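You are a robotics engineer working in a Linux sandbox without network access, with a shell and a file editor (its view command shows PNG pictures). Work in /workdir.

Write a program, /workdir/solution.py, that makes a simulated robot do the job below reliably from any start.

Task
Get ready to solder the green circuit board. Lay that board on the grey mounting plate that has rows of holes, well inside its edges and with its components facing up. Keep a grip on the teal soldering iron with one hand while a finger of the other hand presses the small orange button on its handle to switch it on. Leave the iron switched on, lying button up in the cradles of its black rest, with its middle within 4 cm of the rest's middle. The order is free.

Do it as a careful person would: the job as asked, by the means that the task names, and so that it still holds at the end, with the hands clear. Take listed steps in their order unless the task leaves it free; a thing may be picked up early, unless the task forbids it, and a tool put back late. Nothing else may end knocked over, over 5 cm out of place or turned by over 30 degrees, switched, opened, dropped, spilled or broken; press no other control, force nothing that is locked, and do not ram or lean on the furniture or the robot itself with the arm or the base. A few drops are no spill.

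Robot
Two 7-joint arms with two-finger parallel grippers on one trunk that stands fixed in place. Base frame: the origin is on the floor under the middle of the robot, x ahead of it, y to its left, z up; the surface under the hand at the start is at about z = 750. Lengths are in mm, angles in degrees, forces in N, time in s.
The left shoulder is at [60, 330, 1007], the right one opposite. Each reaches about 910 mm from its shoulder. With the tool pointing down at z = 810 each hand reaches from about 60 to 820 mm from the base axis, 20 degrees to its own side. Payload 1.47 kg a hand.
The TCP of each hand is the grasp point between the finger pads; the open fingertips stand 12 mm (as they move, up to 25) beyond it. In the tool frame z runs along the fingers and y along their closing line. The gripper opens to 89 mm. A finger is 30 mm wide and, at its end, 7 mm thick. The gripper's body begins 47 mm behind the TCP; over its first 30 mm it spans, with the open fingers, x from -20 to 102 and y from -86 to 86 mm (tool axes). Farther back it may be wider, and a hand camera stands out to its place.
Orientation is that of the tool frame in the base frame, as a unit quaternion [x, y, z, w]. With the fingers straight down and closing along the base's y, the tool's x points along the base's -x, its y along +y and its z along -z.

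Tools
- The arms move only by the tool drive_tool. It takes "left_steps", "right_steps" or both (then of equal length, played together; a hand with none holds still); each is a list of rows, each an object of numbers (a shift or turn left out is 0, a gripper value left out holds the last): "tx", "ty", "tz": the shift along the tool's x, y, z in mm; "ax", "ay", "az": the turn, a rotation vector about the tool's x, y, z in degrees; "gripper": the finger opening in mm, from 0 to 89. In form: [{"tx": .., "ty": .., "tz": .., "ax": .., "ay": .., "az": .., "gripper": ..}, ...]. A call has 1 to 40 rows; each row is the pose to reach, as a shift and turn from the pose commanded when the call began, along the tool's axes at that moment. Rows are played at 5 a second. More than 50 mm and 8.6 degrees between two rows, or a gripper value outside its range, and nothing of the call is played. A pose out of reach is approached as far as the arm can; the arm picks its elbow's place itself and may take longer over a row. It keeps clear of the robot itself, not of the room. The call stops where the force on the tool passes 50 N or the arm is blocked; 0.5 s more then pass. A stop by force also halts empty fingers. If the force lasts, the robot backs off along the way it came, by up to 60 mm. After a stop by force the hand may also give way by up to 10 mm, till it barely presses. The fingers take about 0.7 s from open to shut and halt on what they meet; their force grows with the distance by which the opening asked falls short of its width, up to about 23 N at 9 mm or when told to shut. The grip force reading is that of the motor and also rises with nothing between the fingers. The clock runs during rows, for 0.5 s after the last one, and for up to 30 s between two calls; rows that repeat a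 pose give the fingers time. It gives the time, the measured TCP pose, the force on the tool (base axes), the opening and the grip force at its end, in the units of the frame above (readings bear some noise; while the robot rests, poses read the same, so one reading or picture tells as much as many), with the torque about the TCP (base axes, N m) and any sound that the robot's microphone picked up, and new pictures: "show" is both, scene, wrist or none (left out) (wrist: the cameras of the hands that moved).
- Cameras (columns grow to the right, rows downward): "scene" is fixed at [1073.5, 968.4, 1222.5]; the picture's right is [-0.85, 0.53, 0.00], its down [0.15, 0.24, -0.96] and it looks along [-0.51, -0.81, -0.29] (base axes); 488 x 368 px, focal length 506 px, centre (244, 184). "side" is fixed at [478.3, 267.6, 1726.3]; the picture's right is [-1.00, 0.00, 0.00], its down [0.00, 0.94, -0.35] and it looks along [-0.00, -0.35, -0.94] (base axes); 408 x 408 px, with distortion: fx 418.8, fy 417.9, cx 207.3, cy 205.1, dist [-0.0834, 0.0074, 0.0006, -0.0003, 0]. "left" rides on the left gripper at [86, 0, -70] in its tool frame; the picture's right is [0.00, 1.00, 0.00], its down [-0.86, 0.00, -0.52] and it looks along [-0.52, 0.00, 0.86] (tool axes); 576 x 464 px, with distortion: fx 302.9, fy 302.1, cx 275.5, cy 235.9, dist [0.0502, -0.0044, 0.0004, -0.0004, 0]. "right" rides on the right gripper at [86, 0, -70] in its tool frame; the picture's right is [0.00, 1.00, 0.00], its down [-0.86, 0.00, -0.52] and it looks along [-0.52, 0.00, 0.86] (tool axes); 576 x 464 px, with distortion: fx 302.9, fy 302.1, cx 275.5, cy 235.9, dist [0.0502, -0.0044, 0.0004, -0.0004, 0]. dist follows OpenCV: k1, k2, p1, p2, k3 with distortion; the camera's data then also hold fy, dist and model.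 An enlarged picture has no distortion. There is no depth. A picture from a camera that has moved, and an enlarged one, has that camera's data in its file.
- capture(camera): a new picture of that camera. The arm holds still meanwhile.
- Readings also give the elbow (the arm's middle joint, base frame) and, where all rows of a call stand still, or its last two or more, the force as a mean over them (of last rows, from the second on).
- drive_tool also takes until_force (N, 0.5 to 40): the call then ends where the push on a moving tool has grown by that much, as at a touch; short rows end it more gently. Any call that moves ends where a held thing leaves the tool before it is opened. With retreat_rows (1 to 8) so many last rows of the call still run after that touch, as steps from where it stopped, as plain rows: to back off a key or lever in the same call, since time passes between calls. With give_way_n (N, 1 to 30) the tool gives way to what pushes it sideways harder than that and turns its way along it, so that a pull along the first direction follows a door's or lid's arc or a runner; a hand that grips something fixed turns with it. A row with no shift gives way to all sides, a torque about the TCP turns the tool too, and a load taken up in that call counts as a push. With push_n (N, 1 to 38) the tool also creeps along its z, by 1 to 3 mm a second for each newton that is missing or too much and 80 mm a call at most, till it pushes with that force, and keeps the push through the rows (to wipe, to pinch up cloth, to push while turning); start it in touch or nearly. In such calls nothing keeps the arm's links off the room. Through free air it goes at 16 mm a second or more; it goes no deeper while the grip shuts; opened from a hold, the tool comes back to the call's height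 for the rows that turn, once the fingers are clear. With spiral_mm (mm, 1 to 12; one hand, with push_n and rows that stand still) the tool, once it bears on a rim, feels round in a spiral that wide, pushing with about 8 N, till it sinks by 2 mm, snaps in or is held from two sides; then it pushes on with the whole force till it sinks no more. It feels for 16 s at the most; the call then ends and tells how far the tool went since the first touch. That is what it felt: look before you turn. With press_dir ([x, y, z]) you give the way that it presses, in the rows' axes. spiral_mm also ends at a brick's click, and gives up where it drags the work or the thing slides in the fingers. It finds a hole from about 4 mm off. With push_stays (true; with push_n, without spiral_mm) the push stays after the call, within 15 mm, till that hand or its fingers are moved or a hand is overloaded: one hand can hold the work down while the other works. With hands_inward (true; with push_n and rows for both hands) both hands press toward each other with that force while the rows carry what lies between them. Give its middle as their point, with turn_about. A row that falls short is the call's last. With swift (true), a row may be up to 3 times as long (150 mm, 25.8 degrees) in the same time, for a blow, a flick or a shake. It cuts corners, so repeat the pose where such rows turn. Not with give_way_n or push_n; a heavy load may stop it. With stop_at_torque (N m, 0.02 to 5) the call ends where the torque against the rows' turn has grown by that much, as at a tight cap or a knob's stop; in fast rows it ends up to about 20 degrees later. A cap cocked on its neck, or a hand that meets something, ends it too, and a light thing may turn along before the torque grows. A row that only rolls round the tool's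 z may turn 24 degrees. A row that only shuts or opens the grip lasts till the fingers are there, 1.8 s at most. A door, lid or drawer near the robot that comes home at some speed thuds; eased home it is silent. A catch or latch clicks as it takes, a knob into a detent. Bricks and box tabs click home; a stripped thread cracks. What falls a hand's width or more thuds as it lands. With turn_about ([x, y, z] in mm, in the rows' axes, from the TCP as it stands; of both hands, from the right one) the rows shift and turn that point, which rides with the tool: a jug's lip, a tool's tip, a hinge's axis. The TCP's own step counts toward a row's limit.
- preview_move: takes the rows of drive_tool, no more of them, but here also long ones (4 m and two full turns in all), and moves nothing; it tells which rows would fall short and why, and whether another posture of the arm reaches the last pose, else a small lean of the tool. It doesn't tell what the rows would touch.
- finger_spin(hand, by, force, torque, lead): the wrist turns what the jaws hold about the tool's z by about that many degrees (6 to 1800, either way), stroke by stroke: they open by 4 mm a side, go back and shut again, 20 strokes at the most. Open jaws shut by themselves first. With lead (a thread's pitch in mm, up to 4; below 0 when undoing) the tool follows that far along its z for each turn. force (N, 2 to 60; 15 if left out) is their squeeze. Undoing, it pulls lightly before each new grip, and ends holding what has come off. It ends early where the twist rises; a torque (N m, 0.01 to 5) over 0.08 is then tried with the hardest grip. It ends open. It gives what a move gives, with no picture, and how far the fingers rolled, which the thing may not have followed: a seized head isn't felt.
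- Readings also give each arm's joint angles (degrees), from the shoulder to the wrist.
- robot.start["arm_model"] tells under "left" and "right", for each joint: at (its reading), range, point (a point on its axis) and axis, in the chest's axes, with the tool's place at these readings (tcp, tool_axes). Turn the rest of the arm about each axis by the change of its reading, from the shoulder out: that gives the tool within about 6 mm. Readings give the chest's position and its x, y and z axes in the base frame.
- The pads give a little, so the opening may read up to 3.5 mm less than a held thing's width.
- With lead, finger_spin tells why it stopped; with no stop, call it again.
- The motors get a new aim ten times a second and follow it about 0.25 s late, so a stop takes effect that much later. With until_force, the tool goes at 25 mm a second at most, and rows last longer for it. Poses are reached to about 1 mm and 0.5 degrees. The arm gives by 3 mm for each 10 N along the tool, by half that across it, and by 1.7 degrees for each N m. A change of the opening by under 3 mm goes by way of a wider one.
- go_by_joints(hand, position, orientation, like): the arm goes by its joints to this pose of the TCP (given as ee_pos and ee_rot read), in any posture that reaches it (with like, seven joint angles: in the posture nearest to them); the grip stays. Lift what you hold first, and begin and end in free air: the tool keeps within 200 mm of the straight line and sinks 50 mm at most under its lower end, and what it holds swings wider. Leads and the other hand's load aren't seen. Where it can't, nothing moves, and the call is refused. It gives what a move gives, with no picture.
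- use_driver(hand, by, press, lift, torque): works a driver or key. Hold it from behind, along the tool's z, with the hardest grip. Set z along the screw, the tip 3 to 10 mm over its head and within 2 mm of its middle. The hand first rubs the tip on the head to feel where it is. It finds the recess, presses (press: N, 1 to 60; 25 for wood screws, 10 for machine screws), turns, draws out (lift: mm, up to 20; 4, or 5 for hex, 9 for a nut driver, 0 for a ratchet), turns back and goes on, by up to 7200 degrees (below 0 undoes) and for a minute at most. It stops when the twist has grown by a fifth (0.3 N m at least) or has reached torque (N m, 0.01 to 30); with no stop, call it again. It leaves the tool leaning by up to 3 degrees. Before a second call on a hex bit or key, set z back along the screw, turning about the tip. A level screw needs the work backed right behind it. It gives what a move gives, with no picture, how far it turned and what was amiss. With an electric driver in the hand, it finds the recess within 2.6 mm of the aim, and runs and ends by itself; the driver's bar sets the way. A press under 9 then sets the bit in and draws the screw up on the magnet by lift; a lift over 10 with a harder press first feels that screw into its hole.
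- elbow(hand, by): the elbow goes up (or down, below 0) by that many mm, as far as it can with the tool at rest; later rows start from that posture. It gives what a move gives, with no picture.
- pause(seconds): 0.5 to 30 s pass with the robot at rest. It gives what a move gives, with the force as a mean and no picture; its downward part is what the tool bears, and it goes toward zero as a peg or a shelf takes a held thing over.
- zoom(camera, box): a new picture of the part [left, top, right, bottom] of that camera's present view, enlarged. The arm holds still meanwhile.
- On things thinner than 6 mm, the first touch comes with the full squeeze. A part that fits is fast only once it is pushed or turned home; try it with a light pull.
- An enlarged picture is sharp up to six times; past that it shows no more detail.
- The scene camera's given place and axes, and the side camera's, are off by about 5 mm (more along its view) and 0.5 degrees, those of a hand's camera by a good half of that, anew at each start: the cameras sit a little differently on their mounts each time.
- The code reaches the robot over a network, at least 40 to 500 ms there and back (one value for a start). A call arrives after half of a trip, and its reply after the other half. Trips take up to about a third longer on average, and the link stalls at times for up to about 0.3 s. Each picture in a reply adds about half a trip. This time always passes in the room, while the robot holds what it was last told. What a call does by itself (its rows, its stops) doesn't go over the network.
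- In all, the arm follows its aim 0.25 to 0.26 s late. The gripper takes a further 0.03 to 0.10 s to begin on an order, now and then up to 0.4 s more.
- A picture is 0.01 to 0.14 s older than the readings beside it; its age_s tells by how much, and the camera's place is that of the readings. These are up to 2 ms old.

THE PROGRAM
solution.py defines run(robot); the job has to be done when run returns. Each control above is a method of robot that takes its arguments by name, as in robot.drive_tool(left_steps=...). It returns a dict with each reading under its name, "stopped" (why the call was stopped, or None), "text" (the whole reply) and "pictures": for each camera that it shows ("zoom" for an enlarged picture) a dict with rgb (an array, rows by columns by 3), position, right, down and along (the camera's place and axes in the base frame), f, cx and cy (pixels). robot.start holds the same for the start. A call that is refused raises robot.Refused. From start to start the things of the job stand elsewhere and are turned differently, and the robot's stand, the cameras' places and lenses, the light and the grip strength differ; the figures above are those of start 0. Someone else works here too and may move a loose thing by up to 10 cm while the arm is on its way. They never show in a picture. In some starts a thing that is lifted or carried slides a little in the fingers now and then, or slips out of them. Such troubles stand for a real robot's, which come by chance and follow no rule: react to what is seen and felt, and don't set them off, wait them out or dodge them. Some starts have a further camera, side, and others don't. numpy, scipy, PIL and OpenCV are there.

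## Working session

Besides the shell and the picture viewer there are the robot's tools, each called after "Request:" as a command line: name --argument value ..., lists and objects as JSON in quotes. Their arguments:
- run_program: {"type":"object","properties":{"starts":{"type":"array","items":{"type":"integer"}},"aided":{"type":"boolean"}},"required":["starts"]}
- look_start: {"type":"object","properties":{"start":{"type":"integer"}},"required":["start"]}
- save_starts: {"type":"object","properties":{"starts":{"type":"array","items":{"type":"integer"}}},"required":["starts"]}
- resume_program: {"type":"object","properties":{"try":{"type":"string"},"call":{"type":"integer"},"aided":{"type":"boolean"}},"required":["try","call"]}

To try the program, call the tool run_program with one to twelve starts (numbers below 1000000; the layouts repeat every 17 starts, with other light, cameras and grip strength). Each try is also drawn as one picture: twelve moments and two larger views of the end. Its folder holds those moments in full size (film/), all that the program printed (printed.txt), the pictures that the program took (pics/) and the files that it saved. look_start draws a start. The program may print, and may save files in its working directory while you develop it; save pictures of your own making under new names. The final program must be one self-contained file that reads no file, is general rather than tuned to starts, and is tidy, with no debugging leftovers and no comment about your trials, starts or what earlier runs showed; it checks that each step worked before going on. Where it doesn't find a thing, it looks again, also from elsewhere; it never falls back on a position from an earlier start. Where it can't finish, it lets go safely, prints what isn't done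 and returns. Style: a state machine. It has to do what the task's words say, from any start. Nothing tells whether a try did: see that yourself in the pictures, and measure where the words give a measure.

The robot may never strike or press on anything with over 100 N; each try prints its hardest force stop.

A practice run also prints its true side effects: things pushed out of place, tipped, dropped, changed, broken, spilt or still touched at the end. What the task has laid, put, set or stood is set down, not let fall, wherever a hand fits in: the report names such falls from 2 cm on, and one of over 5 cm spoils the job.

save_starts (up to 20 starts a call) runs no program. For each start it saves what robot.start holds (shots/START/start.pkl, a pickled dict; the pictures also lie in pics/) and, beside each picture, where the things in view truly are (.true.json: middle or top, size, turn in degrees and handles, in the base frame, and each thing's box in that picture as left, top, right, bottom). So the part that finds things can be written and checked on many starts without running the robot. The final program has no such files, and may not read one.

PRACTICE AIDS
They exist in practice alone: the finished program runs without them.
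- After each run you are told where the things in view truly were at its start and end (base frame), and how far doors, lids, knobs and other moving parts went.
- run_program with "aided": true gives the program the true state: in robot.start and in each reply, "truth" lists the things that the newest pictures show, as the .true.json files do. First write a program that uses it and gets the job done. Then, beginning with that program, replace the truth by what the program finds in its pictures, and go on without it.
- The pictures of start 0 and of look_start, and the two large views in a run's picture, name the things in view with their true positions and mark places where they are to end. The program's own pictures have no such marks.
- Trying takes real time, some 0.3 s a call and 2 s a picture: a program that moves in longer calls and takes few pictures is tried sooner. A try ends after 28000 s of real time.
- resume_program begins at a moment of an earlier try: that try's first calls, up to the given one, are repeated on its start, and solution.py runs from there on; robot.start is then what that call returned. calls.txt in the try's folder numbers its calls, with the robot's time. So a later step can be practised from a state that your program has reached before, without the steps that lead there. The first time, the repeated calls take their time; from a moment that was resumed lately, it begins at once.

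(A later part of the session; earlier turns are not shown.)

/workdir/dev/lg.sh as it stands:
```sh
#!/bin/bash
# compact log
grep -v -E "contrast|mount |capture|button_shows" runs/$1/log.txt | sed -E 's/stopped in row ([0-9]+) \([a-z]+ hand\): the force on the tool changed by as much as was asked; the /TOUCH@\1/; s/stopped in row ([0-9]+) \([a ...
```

Request:
run_program --starts '[27,28,29,30,31,32,33,1034,2035,3036,4037,5038]'

```text
start 27: the program ran to its end; ended at 142 s after 86 calls; force stops 0; side effects: none; picture: runs/020_start27/film.png
truly, at the start (base frame, mm): circuit board middle [462.0, 331.0, 760.0], turned 172.0 degrees; mounting plate top [726.0, 103.0, 766.0], turned -90.0 degrees; soldering iron middle [406.0, 49.0, 759.0], turned -108.0 degrees; soldering iron button middle [349.0, 66.0, 769.0], slid to -0.0 (shut 0.0, open 2.0); iron rest top [608.0, -160.0, 770.0], turned -90.0 degrees; tissue middle [739.0, 470.0, 750.0]; phone middle [759.0, 459.0, 754.0], turned -81.0 degrees; mounting plate middle [726.0, 103.0, 758.0], turned -90.0 degrees; iron rest middle [620.0, -160.0, 767.0], turned -90.0 degrees; crumpled tissue middle [728.0, 547.0, 764.0]; ctrl key middle [871.0, 270.0, 780.0], slid to -0.0 (shut 0.0, open 4.0); function key middle [871.0, 247.0, 780.0], slid to -0.0 (shut 0.0, open 4.0); alt key middle [871.0, 223.0, 780.0], slid to -0.0 (shut 0.0, open 4.0); shift key middle [890.0, 261.0, 782.0], slid to -0.0 (shut 0.0, open 4.0); letter z key middle [890.0, 230.0, 782.0], slid to -0.0 (shut 0.0, open 4.0); letter x key middle [890.0, 211.0, 782.0], slid to -0.0 (shut 0.0, open 4.0)
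truly, at the end (base frame, mm): circuit board middle [726.0, 107.0, 776.0], turned 162.0 degrees; mounting plate top [726.0, 103.0, 766.0], turned -90.0 degrees; soldering iron middle [627.0, -161.0, 779.0], turned -90.0 degrees; iron rest top [608.0, -160.0, 770.0], turned -90.0 degrees; bolt middle [400.0, -420.0, 759.0], turned -10.0 degrees; run switch middle [467.0, -511.0, 794.0], turned to -22.0 degrees (shut -22.0, open 22.0); bolt middle [390.0, -455.0, 759.0], turned 7.0 degrees; nut middle [475.0, -415.0, 754.0], turned -90.0 degrees; nut middle [485.0, -445.0, 754.0], turned -70.0 degrees; washer middle [520.0, -420.0, 751.0], turned -90.0 degrees; washer middle [540.0, -450.0, 751.0], turned -90.0 degrees; test disc middle [485.0, -600.0, 822.0], turned to -0.0 degrees (shut 0.0, open 360.0); motor test jig middle [485.0, -560.0, 780.0], turned -90.0 degrees; supply lead middle [670.0, -432.0, 753.0]; supply lead middle [711.0, -417.0, 753.0]; iron rest middle [620.0, -160.0, 767.0], turned -90.0 degrees
truly, parts that move: soldering iron button slides from 0 (shut) to 2 (open) mm: -0 at the start, -0 to -0 on the way, -0 at the end; ctrl key slides from 0 (shut) to 4 (open) mm: -0 at the start, -0 to -0 on the way, -0 at the end; function key slides from 0 (shut) to 4 (open) mm: -0 at the start, -0 to -0 on the way, -0 at the end; alt key slides from 0 (shut) to 4 (open) mm: -0 at the start, -0 to -0 on the way, -0 at the end; shift key slides from 0 (shut) to 4 (open) mm: -0 at the start, -0 to -0 on the way, -0 at the end; letter z key slides from 0 (shut) to 4 (open) mm: -0 at the start, -0 to -0 on the way, -0 at the end; letter x key slides from 0 (shut) to 4 (open) mm: -0 at the start, -0 to -0 on the way, -0 at the end; test disc turns from 0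 (shut) to 360 (open) degrees: -0 at the start, -0 to -0 on the way, -0 at the end
LAY_BOARD: the circuit board is no longer in the left hand
Done: the circuit board lies on the mounting plate with its components up
Done: the soldering iron lies switched on in its rest

start 28: the program ran to its end; ended at 208 s after 119 calls; force stops 0; side effects: none; picture: runs/020_start28/film.png
truly, at the start (base frame, mm): circuit board middle [601.0, 76.0, 760.0], turned -132.0 degrees; mounting plate top [776.0, 153.0, 766.0], turned -90.0 degrees; soldering iron middle [491.0, 213.0, 759.0], turned 17.0 degrees; soldering iron button middle [508.0, 156.0, 769.0], slid to -0.0 (shut 0.0, open 2.0); iron rest top [658.0, -110.0, 770.0], turned -90.0 degrees; iron rest middle [670.0, -110.0, 767.0], turned -90.0 degrees; bolt middle [450.0, -370.0, 759.0], turned -10.0 degrees; nut middle [525.0, -365.0, 754.0], turned -90.0 degrees; washer middle [570.0, -370.0, 751.0], turned -90.0 degrees; bolt middle [440.0, -405.0, 759.0], turned 7.0 degrees; nut middle [535.0, -395.0, 754.0], turned -70.0 degrees; washer middle [590.0, -400.0, 751.0], turned -90.0 degrees; upper door latch middle [879.0, -215.0, 934.0], turned to 0.0 degrees (shut 0.0, open 90.0)
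truly, at the end (base frame, mm): circuit board middle [771.0, 153.0, 776.0], turned 166.0 degrees; mounting plate top [776.0, 153.0, 766.0], turned -90.0 degrees; soldering iron middle [677.0, -110.0, 779.0], turned -90.0 degrees; soldering iron button middle [618.0, -110.0, 789.0], slid to -0.0 (shut 0.0, open 2.0); iron rest top [658.0, -110.0, 770.0], turned -90.0 degrees; bolt middle [440.0, -405.0, 759.0], turned 7.0 degrees; run switch middle [517.0, -461.0, 794.0], turned to -22.0 degrees (shut -22.0, open 22.0); bolt middle [450.0, -370.0, 759.0], turned -10.0 degrees; test disc middle [535.0, -550.0, 822.0], turned to -0.0 degrees (shut 0.0, open 360.0); nut middle [525.0, -365.0, 754.0], turned -90.0 degrees; nut middle [535.0, -395.0, 754.0], turned -70.0 degrees; motor test jig middle [535.0, -510.0, 780.0], turned -90.0 degrees; washer middle [570.0, -370.0, 751.0], turned -90.0 degrees; washer middle [590.0, -400.0, 751.0], turned -90.0 degrees; supply lead middle [720.0, -381.0, 753.0]; supply lead middle [762.0, -366.0, 753.0]
truly, parts that move: soldering iron button slides from 0 (shut) to 2 (open) mm: -0 at the start, -0 to -0 on the way, -0 at the end; upper door latch turns from 0 (shut) to 90 (open) degrees: 0 at the start, 0 to 0 on the way, 0 at the end; menu key slides from 0 (shut) to 4 (open) mm: -0 at the start, -0 to -0 on the way, -0 at the end; right alt key slides from 0 (shut) to 4 (open) mm: -0 at the start, -0 to -0 on the way, -0 at the end; system key slides from 0 (shut) to 4 (open) mm: -0 at the start, -0 to -0 on the way, -0 at the end; space key slides from 0 (shut) to 4 (open) mm: -0 at the start, -0 to -0 on the way, -0 at the end; comma key slides from 0 (shut) to 4 (open) mm: -0 at the start, -0 to -0 on the way, -0 at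 the end; letter m key slides from 0 (shut) to 4 (open) mm: -0 at the start, -0 to -0 on the way, -0 at the end
SHIFT_IRON: the soldering iron is no longer in the left hand
Done: the circuit board lies on the mounting plate with its components up
Done: the soldering iron lies switched on in its rest

start 29: the program ran to its end; ended at 211 s after 113 calls; force stops 0; side effects: none; picture: runs/020_start29/film.png
truly, at the start (base frame, mm): circuit board middle [572.0, 456.0, 760.0], turned 132.0 degrees; mounting plate top [776.0, 153.0, 766.0], turned -90.0 degrees; soldering iron middle [469.0, -96.0, 759.0], turned -136.0 degrees; soldering iron button middle [428.0, -53.0, 769.0], slid to -0.0 (shut 0.0, open 2.0); iron rest top [658.0, -110.0, 770.0], turned -90.0 degrees; bolt middle [450.0, -370.0, 759.0], turned -10.0 degrees; nut middle [525.0, -365.0, 754.0], turned -90.0 degrees; iron rest middle [670.0, -110.0, 767.0], turned -90.0 degrees; bolt middle [440.0, -405.0, 759.0], turned 7.0 degrees; washer middle [570.0, -370.0, 751.0], turned -90.0 degrees; nut middle [535.0, -395.0, 754.0], turned -70.0 degrees; run switch middle [517.0, -461.0, 794.0], turned to -22.0 degrees (shut -22.0, open 22.0); washer middle [590.0, -400.0, 751.0], turned -90.0 degrees; motor test jig middle [535.0, -510.0, 780.0], turned -90.0 degrees; supply lead middle [720.0, -382.0, 753.0]; test disc middle [535.0, -550.0, 822.0], turned to -0.0 degrees (shut 0.0, open 360.0)
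truly, at the end (base frame, mm): circuit board middle [773.0, 154.0, 776.0], turned 166.0 degrees; mounting plate top [776.0, 153.0, 766.0], turned -90.0 degrees; soldering iron middle [676.0, -109.0, 779.0], turned -90.0 degrees; iron rest top [658.0, -110.0, 770.0], turned -90.0 degrees; bolt middle [440.0, -405.0, 759.0], turned 7.0 degrees; run switch middle [517.0, -461.0, 794.0], turned to -22.0 degrees (shut -22.0, open 22.0); bolt middle [450.0, -370.0, 759.0], turned -10.0 degrees; test disc middle [535.0, -550.0, 822.0], turned to -0.0 degrees (shut 0.0, open 360.0); nut middle [525.0, -365.0, 754.0], turned -90.0 degrees; nut middle [535.0, -395.0, 754.0], turned -70.0 degrees; motor test jig middle [535.0, -510.0, 780.0], turned -90.0 degrees; washer middle [570.0, -370.0, 751.0], turned -90.0 degrees; washer middle [590.0, -400.0, 751.0], turned -90.0 degrees; supply lead middle [720.0, -382.0, 753.0]; supply lead middle [761.0, -367.0, 753.0]; iron rest middle [670.0, -110.0, 767.0], turned -90.0 degrees
truly, parts that move: soldering iron button slides from 0 (shut) to 2 (open) mm: -0 at the start, -0 to -0 on the way, -0 at the end; run switch turns from -22 (shut) to 22 (open) degrees: -22 at the start, -22 to -22 on the way, -22 at the end; test disc turns from 0 (shut) to 360 (open) degrees: -0 at the start, -0 to -0 on the way, -0 at the end; right alt key slides from 0 (shut) to 4 (open) mm: -0 at the start, -0 to -0 on the way, -0 at the end; space key slides from 0 (shut) to 4 (open) mm: -0 at the start, -0 to -0 on the way, -0 at the end; system key slides from 0 (shut) to 4 (open) mm: -0 at the start, -0 to -0 on the way, -0 at the end; menu key slides from 0 (shut) to 4 (open) mm: -0 at the start, -0 to -0 on the way, -0 at the end; comma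 key slides from 0 (shut) to 4 (open) mm: -0 at the start, -0 to -0 on the way, -0 at the end
SWITCH_ON: the soldering iron has slid too far in the hand
PICK_IRON: the soldering iron isn't to be seen under the hand
Done: the circuit board lies on the mounting plate with its components up
Done: the soldering iron lies switched on in its rest

start 30: the program ran to its end; ended at 151 s after 84 calls; force stops 0; side effects: none; picture: runs/020_start30/film.png
truly, at the start (base frame, mm): circuit board middle [404.0, 76.0, 760.0], turned -174.0 degrees; mounting plate top [726.0, 53.0, 766.0], turned -90.0 degrees; soldering iron middle [518.0, -33.0, 759.0], turned 158.0 degrees; soldering iron button middle [540.0, 22.0, 769.0], slid to -0.0 (shut 0.0, open 2.0); iron rest top [608.0, -210.0, 770.0], turned -90.0 degrees; iron rest middle [620.0, -210.0, 767.0], turned -90.0 degrees; nut middle [475.0, -465.0, 754.0], turned -90.0 degrees; bolt middle [400.0, -470.0, 759.0], turned -10.0 degrees; washer middle [520.0, -470.0, 751.0], turned -90.0 degrees; nut middle [485.0, -495.0, 754.0], turned -70.0 degrees; bolt middle [390.0, -505.0, 759.0], turned 7.0 degrees; mounting plate middle [726.0, 53.0, 758.0], turned -90.0 degrees; washer middle [540.0, -500.0, 751.0], turned -90.0 degrees; tissue middle [739.0, 420.0, 750.0]; phone middle [759.0, 409.0, 754.0], turned -81.0 degrees; upper door latch middle [829.0, -315.0, 934.0], turned to 0.0 degrees (shut 0.0, open 90.0)
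truly, at the end (base frame, mm): circuit board middle [703.0, 55.0, 776.0], turned 159.0 degrees; mounting plate top [726.0, 53.0, 766.0], turned -90.0 degrees; soldering iron middle [627.0, -211.0, 779.0], turned -90.0 degrees; iron rest top [608.0, -210.0, 770.0], turned -90.0 degrees; bolt middle [400.0, -470.0, 759.0], turned -10.0 degrees; nut middle [475.0, -465.0, 754.0], turned -90.0 degrees; bolt middle [390.0, -505.0, 759.0], turned 7.0 degrees; run switch middle [467.0, -561.0, 794.0], turned to -22.0 degrees (shut -22.0, open 22.0); nut middle [485.0, -495.0, 754.0], turned -70.0 degrees; washer middle [520.0, -470.0, 751.0], turned -90.0 degrees; washer middle [540.0, -500.0, 751.0], turned -90.0 degrees; motor test jig middle [485.0, -610.0, 780.0], turned -90.0 degrees; test disc middle [485.0, -650.0, 822.0], turned to -0.0 degrees (shut 0.0, open 360.0); supply lead middle [670.0, -482.0, 753.0]; iron rest middle [620.0, -210.0, 767.0], turned -90.0 degrees; supply lead middle [711.0, -467.0, 753.0]
truly, parts that move: soldering iron button slides from 0 (shut) to 2 (open) mm: -0 at the start, -0 to -0 on the way, -0 at the end; upper door latch turns from 0 (shut) to 90 (open) degrees: 0 at the start, 0 to 0 on the way, 0 at the end; test disc turns from 0 (shut) to 360 (open) degrees: -0 at the start, -0 to -0 on the way, -0 at the end; right alt key slides from 0 (shut) to 4 (open) mm: -0 at the start, -0 to -0 on the way, -0 at the end; system key slides from 0 (shut) to 4 (open) mm: -0 at the start, -0 to -0 on the way, -0 at the end; space key slides from 0 (shut) to 4 (open) mm: -0 at the start, -0 to -0 on the way, -0 at the end; menu key slides from 0 (shut) to 4 (open) mm: -0 at the start, -0 to -0 on the way, -0 at the end; comma key slides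 from 0 (shut) to 4 (open) mm: -0 at the start, -0 to -0 on the way, -0 at the end
LAY_BOARD: the circuit board is no longer in the left hand
PICK_IRON: the soldering iron isn't where it was
Done: the circuit board lies on the mounting plate with its components up
Done: the soldering iron lies switched on in its rest

start 31: the program ran to its end; ended at 372 s after 184 calls; force stops 0; side effects: none; picture: runs/020_start31/film.png
truly, at the start (base frame, mm): circuit board middle [430.0, 263.0, 760.0], turned 35.0 degrees; mounting plate top [676.0, 103.0, 766.0], turned -90.0 degrees; soldering iron middle [358.0, -6.0, 759.0], turned -26.0 degrees; iron rest top [558.0, -160.0, 770.0], turned -90.0 degrees; iron rest middle [570.0, -160.0, 767.0], turned -90.0 degrees; upper door latch middle [779.0, -265.0, 934.0], turned to 0.0 degrees (shut 0.0, open 90.0); nut middle [425.0, -415.0, 754.0], turned -90.0 degrees; washer middle [470.0, -420.0, 751.0], turned -90.0 degrees; nut middle [435.0, -445.0, 754.0], turned -70.0 degrees; bolt middle [350.0, -420.0, 759.0], turned -10.0 degrees; washer middle [490.0, -450.0, 751.0], turned -90.0 degrees; barrel plug middle [743.0, -103.0, 755.0], turned -100.0 degrees; supply lead middle [620.0, -432.0, 753.0]; computer power button middle [756.0, -301.0, 772.0], slid to -0.0 (shut 0.0, open 2.0); lower door latch middle [779.0, -265.0, 781.0], turned to -0.0 degrees (shut 0.0, open 90.0); supply lead middle [661.0, -417.0, 753.0]
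truly, at the end (base frame, mm): circuit board middle [676.0, 104.0, 776.0], turned -20.0 degrees; mounting plate top [676.0, 103.0, 766.0], turned -90.0 degrees; soldering iron middle [578.0, -160.0, 779.0], turned -90.0 degrees; iron rest top [558.0, -160.0, 770.0], turned -90.0 degrees; run switch middle [417.0, -511.0, 794.0], turned to -22.0 degrees (shut -22.0, open 22.0); nut middle [425.0, -415.0, 754.0], turned -90.0 degrees; nut middle [435.0, -445.0, 754.0], turned -70.0 degrees; bolt middle [350.0, -420.0, 759.0], turned -10.0 degrees; washer middle [470.0, -420.0, 751.0], turned -90.0 degrees; bolt middle [340.0, -455.0, 759.0], turned 7.0 degrees; washer middle [490.0, -450.0, 751.0], turned -90.0 degrees; test disc middle [435.0, -600.0, 822.0], turned to -0.0 degrees (shut 0.0, open 360.0); motor test jig middle [435.0, -560.0, 780.0], turned -90.0 degrees; supply lead middle [620.0, -432.0, 753.0]; supply lead middle [661.0, -417.0, 753.0]; iron rest middle [570.0, -160.0, 767.0], turned -90.0 degrees
truly, parts that move: upper door latch turns from 0 (shut) to 90 (open) degrees: 0 at the start, 0 to 0 on the way, 0 at the end; computer power button slides from 0 (shut) to 2 (open) mm: -0 at the start, -0 to -0 on the way, -0 at the end; lower door latch turns from 0 (shut) to 90 (open) degrees: -0 at the start, -0 to -0 on the way, -0 at the end; space key slides from 0 (shut) to 4 (open) mm: -0 at the start, -0 to -0 on the way, -0 at the end; letter v key slides from 0 (shut) to 4 (open) mm: -0 at the start, -0 to -0 on the way, -0 at the end; alt key slides from 0 (shut) to 4 (open) mm: -0 at the start, -0 to -0 on the way, -0 at the end; letter c key slides from 0 (shut) to 4 (open) mm: -0 at the start, -0 to -0 on the way, -0 at the end; letter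 x key slides from 0 (shut) to 4 (open) mm: -0 at the start, -0 to -0 on the way, -0 at the end
SWITCH_ON: the soldering iron is no longer in the right hand
LAY_IRON: the soldering iron is no longer in the right hand
SWITCH_ON: the soldering iron is no longer in the right hand
PICK_IRON: the soldering iron is no longer in the right hand
Done: the circuit board lies on the mounting plate with its components up
Done: the soldering iron lies switched on in its rest

start 32: the program ran to its end; ended at 176 s after 89 calls; force stops 0; side effects: none; picture: runs/020_start32/film.png
truly, at the start (base frame, mm): circuit board middle [410.0, 388.0, 760.0], turned -179.0 degrees; mounting plate top [726.0, 153.0, 766.0], turned -90.0 degrees; soldering iron middle [415.0, 112.0, 759.0], turned 33.0 degrees; soldering iron button middle [448.0, 63.0, 769.0], slid to -0.0 (shut 0.0, open 2.0); iron rest top [608.0, -110.0, 770.0], turned -90.0 degrees; iron rest middle [620.0, -110.0, 767.0], turned -90.0 degrees; mounting plate middle [726.0, 153.0, 758.0], turned -90.0 degrees; nut middle [475.0, -365.0, 754.0], turned -90.0 degrees; barrel plug middle [793.0, -53.0, 755.0], turned -100.0 degrees; bolt middle [400.0, -370.0, 759.0], turned -10.0 degrees; washer middle [520.0, -370.0, 751.0], turned -90.0 degrees; upper door latch middle [829.0, -215.0, 934.0], turned to 0.0 degrees (shut 0.0, open 90.0); nut middle [485.0, -395.0, 754.0], turned -70.0 degrees; washer middle [540.0, -400.0, 751.0], turned -90.0 degrees; bolt middle [390.0, -405.0, 759.0], turned 7.0 degrees; lower door latch middle [829.0, -215.0, 781.0], turned to -0.0 degrees (shut 0.0, open 90.0)
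truly, at the end (base frame, mm): circuit board middle [725.0, 155.0, 776.0], turned 165.0 degrees; mounting plate top [726.0, 153.0, 766.0], turned -90.0 degrees; soldering iron middle [628.0, -109.0, 779.0], turned -90.0 degrees; iron rest top [608.0, -110.0, 770.0], turned -90.0 degrees; run switch middle [467.0, -461.0, 794.0], turned to -22.0 degrees (shut -22.0, open 22.0); bolt middle [390.0, -405.0, 759.0], turned 7.0 degrees; bolt middle [400.0, -370.0, 759.0], turned -10.0 degrees; test disc middle [485.0, -550.0, 822.0], turned to -0.0 degrees (shut 0.0, open 360.0); nut middle [475.0, -365.0, 754.0], turned -90.0 degrees; nut middle [485.0, -395.0, 754.0], turned -70.0 degrees; motor test jig middle [485.0, -510.0, 780.0], turned -90.0 degrees; washer middle [520.0, -370.0, 751.0], turned -90.0 degrees; washer middle [540.0, -400.0, 751.0], turned -90.0 degrees; supply lead middle [670.0, -382.0, 753.0]; supply lead middle [711.0, -367.0, 753.0]; circuit board middle [550.0, -680.0, 760.0], turned -86.0 degrees
truly, parts that move: soldering iron button slides from 0 (shut) to 2 (open) mm: -0 at the start, -0 to -0 on the way, -0 at the end; upper door latch turns from 0 (shut) to 90 (open) degrees: 0 at the start, 0 to 0 on the way, 0 at the end; lower door latch turns from 0 (shut) to 90 (open) degrees: -0 at the start, -0 to -0 on the way, -0 at the end; test disc turns from 0 (shut) to 360 (open) degrees: -0 at the start, -0 to -0 on the way, -0 at the end; right alt key slides from 0 (shut) to 4 (open) mm: -0 at the start, -0 to -0 on the way, -0 at the end; space key slides from 0 (shut) to 4 (open) mm: -0 at the start, -0 to -0 on the way, -0 at the end; system key slides from 0 (shut) to 4 (open) mm: -0 at the start, -0 to -0 on the way, -0 at the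 end; menu key slides from 0 (shut) to 4 (open) mm: -0 at the start, -0 to -0 on the way, -0 at the end
LAY_BOARD: the circuit board is no longer in the left hand
Done: the circuit board lies on the mounting plate with its components up
Done: the soldering iron lies switched on in its rest

start 33: the program ran to its end; ended at 141 s after 89 calls; force stops 0; side effects: none; picture: runs/020_start33/film.png
truly, at the start (base frame, mm): circuit board middle [501.0, 337.0, 760.0], turned 133.0 degrees; mounting plate top [776.0, 103.0, 766.0], turned -90.0 degrees; soldering iron middle [486.0, -135.0, 759.0], turned -60.0 degrees; soldering iron button middle [434.0, -165.0, 769.0], slid to -0.0 (shut 0.0, open 2.0); iron rest top [658.0, -160.0, 770.0], turned -90.0 degrees; iron rest middle [670.0, -160.0, 767.0], turned -90.0 degrees; bolt middle [450.0, -420.0, 759.0], turned -10.0 degrees; nut middle [525.0, -415.0, 754.0], turned -90.0 degrees; bolt middle [440.0, -455.0, 759.0], turned 7.0 degrees; washer middle [570.0, -420.0, 751.0], turned -90.0 degrees; nut middle [535.0, -445.0, 754.0], turned -70.0 degrees; run switch middle [517.0, -511.0, 794.0], turned to -22.0 degrees (shut -22.0, open 22.0); washer middle [590.0, -450.0, 751.0], turned -90.0 degrees
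truly, at the end (base frame, mm): circuit board middle [773.0, 101.0, 776.0], turned 161.0 degrees; mounting plate top [776.0, 103.0, 766.0], turned -90.0 degrees; soldering iron middle [675.0, -162.0, 779.0], turned -90.0 degrees; iron rest top [658.0, -160.0, 770.0], turned -90.0 degrees; bolt middle [450.0, -420.0, 759.0], turned -10.0 degrees; bolt middle [440.0, -455.0, 759.0], turned 7.0 degrees; run switch middle [517.0, -511.0, 794.0], turned to -22.0 degrees (shut -22.0, open 22.0); nut middle [525.0, -415.0, 754.0], turned -90.0 degrees; nut middle [535.0, -445.0, 754.0], turned -70.0 degrees; washer middle [570.0, -420.0, 751.0], turned -90.0 degrees; test disc middle [535.0, -600.0, 822.0], turned to -0.0 degrees (shut 0.0, open 360.0); motor test jig middle [535.0, -560.0, 780.0], turned -90.0 degrees; washer middle [590.0, -450.0, 751.0], turned -90.0 degrees; supply lead middle [720.0, -432.0, 753.0]; supply lead middle [761.0, -417.0, 753.0]; iron rest middle [670.0, -160.0, 767.0], turned -90.0 degrees
truly, parts that move: soldering iron button slides from 0 (shut) to 2 (open) mm: -0 at the start, -0 to -0 on the way, -0 at the end; run switch turns from -22 (shut) to 22 (open) degrees: -22 at the start, -22 to -22 on the way, -22 at the end; test disc turns from 0 (shut) to 360 (open) degrees: -0 at the start, -0 to -0 on the way, -0 at the end; right alt key slides from 0 (shut) to 4 (open) mm: -0 at the start, -0 to -0 on the way, -0 at the end; system key slides from 0 (shut) to 4 (open) mm: -0 at the start, -0 to -0 on the way, -0 at the end; space key slides from 0 (shut) to 4 (open) mm: -0 at the start, -0 to -0 on the way, -0 at the end; menu key slides from 0 (shut) to 4 (open) mm: -0 at the start, -0 to -0 on the way, -0 at the end; comma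 key slides from 0 (shut) to 4 (open) mm: -0 at the start, -0 to -0 on the way, -0 at the end
SWITCH_ON: the soldering iron is no longer in the right hand
Done: the circuit board lies on the mounting plate with its components up
Done: the soldering iron lies switched on in its rest

start 1034: the program ran to its end; ended at 200 s after 116 calls; force stops 0; side effects: none; picture: runs/020_start1034/film.png
truly, at the start (base frame, mm): circuit board middle [430.0, 263.0, 760.0], turned 35.0 degrees; mounting plate top [676.0, 103.0, 766.0], turned -90.0 degrees; soldering iron middle [358.0, -6.0, 759.0], turned -26.0 degrees; soldering iron button middle [332.0, -60.0, 769.0], slid to -0.0 (shut 0.0, open 2.0); iron rest top [558.0, -160.0, 770.0], turned -90.0 degrees; mounting plate middle [676.0, 103.0, 758.0], turned -90.0 degrees; function key middle [821.0, 247.0, 780.0], slid to -0.0 (shut 0.0, open 4.0); ctrl key middle [821.0, 270.0, 780.0], slid to -0.0 (shut 0.0, open 4.0); alt key middle [821.0, 223.0, 780.0], slid to -0.0 (shut 0.0, open 4.0); shift key middle [840.0, 261.0, 782.0], slid to -0.0 (shut 0.0, open 4.0); space key middle [821.0, 151.0, 781.0], slid to -0.0 (shut 0.0, open 4.0); letter z key middle [840.0, 230.0, 782.0], slid to -0.0 (shut 0.0, open 4.0); iron rest middle [570.0, -160.0, 767.0], turned -90.0 degrees; phone middle [709.0, 459.0, 754.0], turned -81.0 degrees; letter x key middle [840.0, 211.0, 782.0], slid to -0.0 (shut 0.0, open 4.0); tissue middle [689.0, 470.0, 750.0]
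truly, at the end (base frame, mm): circuit board middle [673.0, 101.0, 776.0], turned -21.0 degrees; mounting plate top [676.0, 103.0, 766.0], turned -90.0 degrees; soldering iron middle [576.0, -159.0, 779.0], turned -90.0 degrees; iron rest top [558.0, -160.0, 770.0], turned -90.0 degrees; run switch middle [417.0, -511.0, 794.0], turned to -22.0 degrees (shut -22.0, open 22.0); nut middle [425.0, -415.0, 754.0], turned -90.0 degrees; nut middle [435.0, -445.0, 754.0], turned -70.0 degrees; bolt middle [350.0, -420.0, 759.0], turned -10.0 degrees; washer middle [470.0, -420.0, 751.0], turned -90.0 degrees; bolt middle [340.0, -455.0, 759.0], turned 7.0 degrees; washer middle [490.0, -450.0, 751.0], turned -90.0 degrees; test disc middle [435.0, -600.0, 822.0], turned to -0.0 degrees (shut 0.0, open 360.0); motor test jig middle [435.0, -560.0, 780.0], turned -90.0 degrees; supply lead middle [620.0, -432.0, 753.0]; supply lead middle [661.0, -417.0, 753.0]; iron rest middle [570.0, -160.0, 767.0], turned -90.0 degrees
truly, parts that move: soldering iron button slides from 0 (shut) to 2 (open) mm: -0 at the start, -0 to -0 on the way, -0 at the end; function key slides from 0 (shut) to 4 (open) mm: -0 at the start, -0 to -0 on the way, -0 at the end; ctrl key slides from 0 (shut) to 4 (open) mm: -0 at the start, -0 to -0 on the way, -0 at the end; alt key slides from 0 (shut) to 4 (open) mm: -0 at the start, -0 to -0 on the way, -0 at the end; shift key slides from 0 (shut) to 4 (open) mm: -0 at the start, -0 to -0 on the way, -0 at the end; space key slides from 0 (shut) to 4 (open) mm: -0 at the start, -0 to -0 on the way, -0 at the end; letter z key slides from 0 (shut) to 4 (open) mm: -0 at the start, -0 to -0 on the way, -0 at the end; letter x key slides from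 0 (shut) to 4 (open) mm: -0 at the start, -0 to -0 on the way, -0 at the end
SWITCH_ON: the soldering iron has slid too far in the hand
Done: the circuit board lies on the mounting plate with its components up
Done: the soldering iron lies switched on in its rest

start 2035: the program ran to its end; ended at 133 s after 87 calls; force stops 0; side effects: none; picture: runs/020_start2035/film.png
truly, at the start (base frame, mm): circuit board middle [572.0, 456.0, 760.0], turned 132.0 degrees; mounting plate top [776.0, 153.0, 766.0], turned -90.0 degrees; soldering iron middle [469.0, -96.0, 759.0], turned -136.0 degrees; soldering iron button middle [428.0, -53.0, 769.0], slid to -0.0 (shut 0.0, open 2.0); iron rest top [658.0, -110.0, 770.0], turned -90.0 degrees; iron rest middle [670.0, -110.0, 767.0], turned -90.0 degrees; bolt middle [450.0, -370.0, 759.0], turned -10.0 degrees; nut middle [525.0, -365.0, 754.0], turned -90.0 degrees; washer middle [570.0, -370.0, 751.0], turned -90.0 degrees; bolt middle [440.0, -405.0, 759.0], turned 7.0 degrees; nut middle [535.0, -395.0, 754.0], turned -70.0 degrees; washer middle [590.0, -400.0, 751.0], turned -90.0 degrees; mounting plate middle [776.0, 153.0, 758.0], turned -90.0 degrees; tissue middle [789.0, 520.0, 750.0]
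truly, at the end (base frame, mm): circuit board middle [776.0, 154.0, 776.0], turned 166.0 degrees; mounting plate top [776.0, 153.0, 766.0], turned -90.0 degrees; soldering iron middle [676.0, -111.0, 779.0], turned -90.0 degrees; iron rest top [658.0, -110.0, 770.0], turned -90.0 degrees; bolt middle [440.0, -405.0, 759.0], turned 7.0 degrees; run switch middle [517.0, -461.0, 794.0], turned to -22.0 degrees (shut -22.0, open 22.0); bolt middle [450.0, -370.0, 759.0], turned -10.0 degrees; test disc middle [535.0, -550.0, 822.0], turned to -0.0 degrees (shut 0.0, open 360.0); nut middle [525.0, -365.0, 754.0], turned -90.0 degrees; nut middle [535.0, -395.0, 754.0], turned -70.0 degrees; motor test jig middle [535.0, -510.0, 780.0], turned -90.0 degrees; washer middle [570.0, -370.0, 751.0], turned -90.0 degrees; washer middle [590.0, -400.0, 751.0], turned -90.0 degrees; supply lead middle [720.0, -382.0, 753.0]; circuit board middle [600.0, -680.0, 760.0], turned -86.0 degrees; supply lead middle [761.0, -367.0, 753.0]
truly, parts that move: soldering iron button slides from 0 (shut) to 2 (open) mm: -0 at the start, -0 to -0 on the way, -0 at the end; test disc turns from 0 (shut) to 360 (open) degrees: -0 at the start, -0 to -0 on the way, -0 at the end; ctrl key slides from 0 (shut) to 4 (open) mm: -0 at the start, -0 to -0 on the way, -0 at the end; space key slides from 0 (shut) to 4 (open) mm: -0 at the start, -0 to -0 on the way, -0 at the end; right alt key slides from 0 (shut) to 4 (open) mm: -0 at the start, -0 to -0 on the way, -0 at the end; system key slides from 0 (shut) to 4 (open) mm: -0 at the start, -0 to -0 on the way, -0 at the end; menu key slides from 0 (shut) to 4 (open) mm: -0 at the start, -0 to -0 on the way, -0 at the end; comma key slides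 from 0 (shut) to 4 (open) mm: -0 at the start, -0 to -0 on the way, -0 at the end
LAY_BOARD: the circuit board is no longer in the left hand
Done: the circuit board lies on the mounting plate with its components up
Done: the soldering iron lies switched on in its rest

start 3036: the program ran to its end; ended at 136 s after 75 calls; force stops 0; side effects: none; picture: runs/020_start3036/film.png
truly, at the start (base frame, mm): circuit board middle [462.0, 331.0, 760.0], turned 172.0 degrees; mounting plate top [726.0, 103.0, 766.0], turned -90.0 degrees; soldering iron middle [406.0, 49.0, 759.0], turned -108.0 degrees; soldering iron button middle [349.0, 66.0, 769.0], slid to -0.0 (shut 0.0, open 2.0); iron rest top [608.0, -160.0, 770.0], turned -90.0 degrees; iron rest middle [620.0, -160.0, 767.0], turned -90.0 degrees; upper door latch middle [829.0, -265.0, 934.0], turned to 0.0 degrees (shut 0.0, open 90.0); nut middle [475.0, -415.0, 754.0], turned -90.0 degrees; barrel plug middle [793.0, -103.0, 755.0], turned -100.0 degrees; washer middle [520.0, -420.0, 751.0], turned -90.0 degrees; bolt middle [400.0, -420.0, 759.0], turned -10.0 degrees; mounting plate middle [726.0, 103.0, 758.0], turned -90.0 degrees; nut middle [485.0, -445.0, 754.0], turned -70.0 degrees; washer middle [540.0, -450.0, 751.0], turned -90.0 degrees; bolt middle [390.0, -455.0, 759.0], turned 7.0 degrees; lower door latch middle [829.0, -265.0, 781.0], turned to -0.0 degrees (shut 0.0, open 90.0)
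truly, at the end (base frame, mm): circuit board middle [722.0, 103.0, 776.0], turned 161.0 degrees; mounting plate top [726.0, 103.0, 766.0], turned -90.0 degrees; soldering iron middle [627.0, -161.0, 779.0], turned -90.0 degrees; iron rest top [608.0, -160.0, 770.0], turned -90.0 degrees; bolt middle [400.0, -420.0, 759.0], turned -10.0 degrees; run switch middle [467.0, -511.0, 794.0], turned to -22.0 degrees (shut -22.0, open 22.0); bolt middle [390.0, -455.0, 759.0], turned 7.0 degrees; nut middle [475.0, -415.0, 754.0], turned -90.0 degrees; nut middle [485.0, -445.0, 754.0], turned -70.0 degrees; washer middle [520.0, -420.0, 751.0], turned -90.0 degrees; washer middle [540.0, -450.0, 751.0], turned -90.0 degrees; test disc middle [485.0, -600.0, 822.0], turned to -0.0 degrees (shut 0.0, open 360.0); motor test jig middle [485.0, -560.0, 780.0], turned -90.0 degrees; supply lead middle [670.0, -432.0, 753.0]; supply lead middle [711.0, -417.0, 753.0]; iron rest middle [620.0, -160.0, 767.0], turned -90.0 degrees
truly, parts that move: soldering iron button slides from 0 (shut) to 2 (open) mm: -0 at the start, -0 to -0 on the way, -0 at the end; upper door latch turns from 0 (shut) to 90 (open) degrees: 0 at the start, 0 to 0 on the way, 0 at the end; lower door latch turns from 0 (shut) to 90 (open) degrees: -0 at the start, -0 to -0 on the way, -0 at the end; test disc turns from 0 (shut) to 360 (open) degrees: -0 at the start, -0 to -0 on the way, -0 at the end; right alt key slides from 0 (shut) to 4 (open) mm: -0 at the start, -0 to -0 on the way, -0 at the end; space key slides from 0 (shut) to 4 (open) mm: -0 at the start, -0 to -0 on the way, -0 at the end; system key slides from 0 (shut) to 4 (open) mm: -0 at the start, -0 to -0 on the way, -0 at the end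; menu key slides from 0 (shut) to 4 (open) mm: -0 at the start, -0 to -0 on the way, -0 at the end
Done: the circuit board lies on the mounting plate with its components up
Done: the soldering iron lies switched on in its rest

start 4037: the program ran to its end; ended at 289 s after 147 calls; force stops 0; side effects: none; picture: runs/020_start4037/film.png
truly, at the start (base frame, mm): circuit board middle [469.0, 340.0, 760.0], turned 144.0 degrees; mounting plate top [676.0, 103.0, 766.0], turned -90.0 degrees; soldering iron middle [384.0, 101.0, 759.0], turned -77.0 degrees; soldering iron button middle [327.0, 88.0, 769.0], slid to -0.0 (shut 0.0, open 2.0); iron rest top [558.0, -160.0, 770.0], turned -90.0 degrees; iron rest middle [570.0, -160.0, 767.0], turned -90.0 degrees; upper door latch middle [779.0, -265.0, 934.0], turned to 0.0 degrees (shut 0.0, open 90.0); nut middle [425.0, -415.0, 754.0], turned -90.0 degrees; tissue middle [689.0, 470.0, 750.0]; mounting plate middle [676.0, 103.0, 758.0], turned -90.0 degrees; phone middle [709.0, 459.0, 754.0], turned -81.0 degrees; washer middle [470.0, -420.0, 751.0], turned -90.0 degrees; barrel plug middle [743.0, -103.0, 755.0], turned -100.0 degrees; bolt middle [350.0, -420.0, 759.0], turned -10.0 degrees; nut middle [435.0, -445.0, 754.0], turned -70.0 degrees; crumpled tissue middle [678.0, 547.0, 764.0]
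truly, at the end (base frame, mm): circuit board middle [676.0, 102.0, 776.0], turned 160.0 degrees; mounting plate top [676.0, 103.0, 766.0], turned -90.0 degrees; soldering iron middle [577.0, -159.0, 779.0], turned -90.0 degrees; iron rest top [558.0, -160.0, 770.0], turned -90.0 degrees; run switch middle [417.0, -511.0, 794.0], turned to -22.0 degrees (shut -22.0, open 22.0); nut middle [425.0, -415.0, 754.0], turned -90.0 degrees; nut middle [435.0, -445.0, 754.0], turned -70.0 degrees; bolt middle [350.0, -420.0, 759.0], turned -10.0 degrees; washer middle [470.0, -420.0, 751.0], turned -90.0 degrees; bolt middle [340.0, -455.0, 759.0], turned 7.0 degrees; washer middle [490.0, -450.0, 751.0], turned -90.0 degrees; test disc middle [435.0, -600.0, 822.0], turned to -0.0 degrees (shut 0.0, open 360.0); motor test jig middle [435.0, -560.0, 780.0], turned -90.0 degrees; supply lead middle [620.0, -432.0, 753.0]; supply lead middle [661.0, -417.0, 753.0]; iron rest middle [570.0, -160.0, 767.0], turned -90.0 degrees
truly, parts that move: soldering iron button slides from 0 (shut) to 2 (open) mm: -0 at the start, -0 to -0 on the way, -0 at the end; upper door latch turns from 0 (shut) to 90 (open) degrees: 0 at the start, 0 to 0 on the way, 0 at the end; right alt key slides from 0 (shut) to 4 (open) mm: -0 at the start, -0 to -0 on the way, -0 at the end; system key slides from 0 (shut) to 4 (open) mm: -0 at the start, -0 to -0 on the way, -0 at the end; space key slides from 0 (shut) to 4 (open) mm: -0 at the start, -0 to -0 on the way, -0 at the end; menu key slides from 0 (shut) to 4 (open) mm: -0 at the start, -0 to -0 on the way, -0 at the end; dot key slides from 0 (shut) to 4 (open) mm: -0 at the start, -0 to -0 on the way, -0 at the end; slash key slides from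 0 (shut) to 4 (open) mm: -0 at the start, -0 to -0 on the way, -0 at the end
LAY_IRON: the soldering iron is no longer in the right hand
LAY_IRON: the soldering iron is no longer in the right hand
Done: the circuit board lies on the mounting plate with its components up
Done: the soldering iron lies switched on in its rest

start 5038: the program ran to its end; ended at 147 s after 88 calls; force stops 0; side effects: none; picture: runs/020_start5038/film.png
truly, at the start (base frame, mm): circuit board middle [495.0, 310.0, 760.0], turned -62.0 degrees; mounting plate top [726.0, 153.0, 766.0], turned -90.0 degrees; soldering iron middle [501.0, -14.0, 759.0], turned 116.0 degrees; soldering iron button middle [554.0, 12.0, 769.0], slid to -0.0 (shut 0.0, open 2.0); iron rest top [608.0, -110.0, 770.0], turned -90.0 degrees; iron rest middle [620.0, -110.0, 767.0], turned -90.0 degrees; mounting plate middle [726.0, 153.0, 758.0], turned -90.0 degrees; function key middle [871.0, 297.0, 780.0], slid to -0.0 (shut 0.0, open 4.0); nut middle [475.0, -365.0, 754.0], turned -90.0 degrees; ctrl key middle [871.0, 320.0, 780.0], slid to -0.0 (shut 0.0, open 4.0); alt key middle [871.0, 273.0, 780.0], slid to -0.0 (shut 0.0, open 4.0); phone middle [759.0, 509.0, 754.0], turned -81.0 degrees; tissue middle [739.0, 520.0, 750.0]; washer middle [520.0, -370.0, 751.0], turned -90.0 degrees; bolt middle [400.0, -370.0, 759.0], turned -10.0 degrees; space key middle [871.0, 201.0, 781.0], slid to -0.0 (shut 0.0, open 4.0)
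truly, at the end (base frame, mm): circuit board middle [726.0, 151.0, 776.0], turned -15.0 degrees; mounting plate top [726.0, 153.0, 766.0], turned -90.0 degrees; soldering iron middle [628.0, -110.0, 779.0], turned -90.0 degrees; soldering iron button middle [569.0, -110.0, 789.0], slid to -0.0 (shut 0.0, open 2.0); iron rest top [608.0, -110.0, 770.0], turned -90.0 degrees; run switch middle [467.0, -461.0, 794.0], turned to -22.0 degrees (shut -22.0, open 22.0); bolt middle [390.0, -405.0, 759.0], turned 7.0 degrees; bolt middle [400.0, -370.0, 759.0], turned -10.0 degrees; test disc middle [485.0, -550.0, 822.0], turned to -0.0 degrees (shut 0.0, open 360.0); nut middle [475.0, -365.0, 754.0], turned -90.0 degrees; nut middle [485.0, -395.0, 754.0], turned -70.0 degrees; motor test jig middle [485.0, -510.0, 780.0], turned -90.0 degrees; washer middle [520.0, -370.0, 751.0], turned -90.0 degrees; washer middle [540.0, -400.0, 751.0], turned -90.0 degrees; supply lead middle [670.0, -382.0, 753.0]; supply lead middle [711.0, -367.0, 753.0]
truly, parts that move: soldering iron button slides from 0 (shut) to 2 (open) mm: -0 at the start, -0 to -0 on the way, -0 at the end; function key slides from 0 (shut) to 4 (open) mm: -0 at the start, -0 to -0 on the way, -0 at the end; ctrl key slides from 0 (shut) to 4 (open) mm: -0 at the start, -0 to -0 on the way, -0 at the end; alt key slides from 0 (shut) to 4 (open) mm: -0 at the start, -0 to -0 on the way, -0 at the end; space key slides from 0 (shut) to 4 (open) mm: -0 at the start, -0 to -0 on the way, -0 at the end; right alt key slides from 0 (shut) to 4 (open) mm: -0 at the start, -0 to -0 on the way, -0 at the end; system key slides from 0 (shut) to 4 (open) mm: -0 at the start, -0 to -0 on the way, -0 at the end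; menu key slides from 0 (shut) to 4 (open) mm: -0 at the start, -0 to -0 on the way, -0 at the end
Done: the circuit board lies on the mounting plate with its components up
Done: the soldering iron lies switched on in its rest
```

```bash
cd /workdir && python3 dev/endsheet.py runs/020_*; for r in 020_start29 020_start1034; do echo $r; bash dev/lg.sh $r 130 | grep -B7 -A22 "slid too far" ; done; bash dev/lg.sh 020_start29 130 | grep -B14 "under the hand"
```

```text
020_start29
 #46 t=87 left n=5 [511.6, 148.2, 891.5] w=0.0 
 #47 t=90 left n=11 [408.3, 398.9, 968.0] w=88.9 
== LAY_IRON
 #49 t=96 right n=25 [669.1, -109.9, 823.0] w=18.1 
== SWITCH_ON
 #52 t=102 right n=25 [513.8, -17.6, 822.6] w=18.1 
 fit iron hand m=0.96 sp=1.5 [512.8 8.5 792.5] [-89.8 -11.2 -0.1] 
!! SWITCH_ON: the soldering iron has slid too far in the hand
== RECOVER
 #55 t=104 right n=4 [514.0, -21.8, 825.9] w=18.1 
 #56 t=112 right n=38 [514.1, -21.4, 782.7] w=18.1 2 stopped in row 36 (right hand): the force on the tool changed by as much as w
 #57 t=113 right n=3 [514.1, -21.4, 782.7] w=34.2 
 #58 t=115 right n=4 [514.8, -22.8, 859.8] w=34.2 
== CHECK_IRON
 #60 t=122 right n=30 [604.8, -134.0, 858.1] w=88.7 
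 fit rest flat m=1.00 sp=0.3 [ 670.3 -110. 754. ] [ 0.2 0. -0. ] 
 #62 t=126 right n=14 [410.8, -400.3, 967.7] w=88.7 
 #64 t=130 left n=15 [468.5, 40.7, 870.6] w=88.9 
 fit iron flat m=1.00 sp=0.3 [514.6 9.1 759. ] [-90.2 0. -0. ] 
== PICK_IRON
 #66 t=134 left n=15 [409.1, 399.4, 967.9] w=88.9 
 #68 t=139 right n=21 [514.5, -16.6, 853.9] w=88.7 
 fit iron flat m=0.97 sp=0.4 [513.4 8.4 759. ] [-90.1 -0. 0. ] 
 #70 t=141 right n=3 [513.2, -17.3, 806.2] w=40.6 
 fit iron flat m=0.00 sp=46.9 [513.4 8.4 759. ] [-90.1 0. 0. ] 
!! PICK_IRON: the soldering iron isn't to be seen under the hand
== RECOVER
 #72 t=142 right n=3 [512.8, -17.8, 860.0] w=40.6 
== CHECK_IRON
 #74 t=149 right n=28 [605.2, -134.2, 857.6] w=88.7 
020_start1034
 fit iron hand m=0.96 sp=1.7 [414.3 9.7 798.6] [-89.9 -3.6 -0. ] 
 lamp_shows_lit True
== LAY_IRON
 #62 t=113 right n=26 [571.6, -157.7, 824.3] w=18.2 
== SWITCH_ON
 #65 t=119 right n=25 [415.0, -20.0, 823.7] w=18.2 
 fit iron hand m=0.96 sp=1.8 [413.7 8.8 796. ] [-89.6 -5.8 -0. ] 
!! SWITCH_ON: the soldering iron has slid too far in the hand
== RECOVER
 #68 t=121 right n=3 [415.5, -21.6, 826.1] w=18.2 
 #69 t=128 right n=38 [415.3, -21.1, 783.0] w=18.2 2 stopped in row 34 (right hand): the force on the tool changed by as much as w
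 #70 t=130 right n=3 [415.3, -21.1, 783.0] w=34.2 
 #71 t=132 right n=4 [415.9, -22.2, 860.7] w=34.2 
== CHECK_IRON
 #73 t=138 right n=29 [521.6, -175.3, 868.3] w=89.1 
 fit rest flat m=1.00 sp=0.3 [ 570.1 -159.9 754. ] [0.1 0. 0. ] 
 #75 t=141 right n=11 [410.8, -400.3, 967.6] w=89.1 
 #77 t=145 left n=15 [383.0, 37.2, 877.2] w=88.8 
 fit iron flat m=1.00 sp=0.3 [416.1 9.5 759. ] [-90.3 0. -0. ] 
== PICK_IRON
 #79 t=149 left n=15 [410.2, 399.9, 967.7] w=88.8 
 #81 t=154 right n=21 [416.5, -15.4, 854.8] w=89.1 
 fit iron flat m=0.98 sp=0.4 [414.6 9.7 759. ] [-90.1 -0. -0. ] 
 #83 t=156 right n=3 [414.7, -16.3, 807.4] w=39.8 
 fit iron flat m=0.97 sp=0.3 [414.6 9.5 759. ] [-90.1 0. -0. ] 
 #85 t=159 right n=11 [414.2, -16.3, 779.1] w=39.8 3 
 #86 t=160 right n=3 [414.2, -16.3, 779.3] w=18.0 
 #88 t=162 right n=5 [413.6, -16.8, 822.0] w=18.0 
== SWITCH_ON
 #90 t=164 right n=3 [413.9, -15.5, 822.5] w=18.0 
 #57 t=113 right n=3 [514.1, -21.4, 782.7] w=34.2 
 #58 t=115 right n=4 [514.8, -22.8, 859.8] w=34.2 
== CHECK_IRON
 #60 t=122 right n=30 [604.8, -134.0, 858.1] w=88.7 
 fit rest flat m=1.00 sp=0.3 [ 670.3 -110. 754. ] [ 0.2 0. -0. ] 
 #62 t=126 right n=14 [410.8, -400.3, 967.7] w=88.7 
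 #64 t=130 left n=15 [468.5, 40.7, 870.6] w=88.9 
 fit iron flat m=1.00 sp=0.3 [514.6 9.1 759. ] [-90.2 0. -0. ] 
== PICK_IRON
 #66 t=134 left n=15 [409.1, 399.4, 967.9] w=88.9 
 #68 t=139 right n=21 [514.5, -16.6, 853.9] w=88.7 
 fit iron flat m=0.97 sp=0.4 [513.4 8.4 759. ] [-90.1 -0. 0. ] 
 #70 t=141 right n=3 [513.2, -17.3, 806.2] w=40.6 
 fit iron flat m=0.00 sp=46.9 [513.4 8.4 759. ] [-90.1 0. 0. ] 
!! PICK_IRON: the soldering iron isn't to be seen under the hand
```

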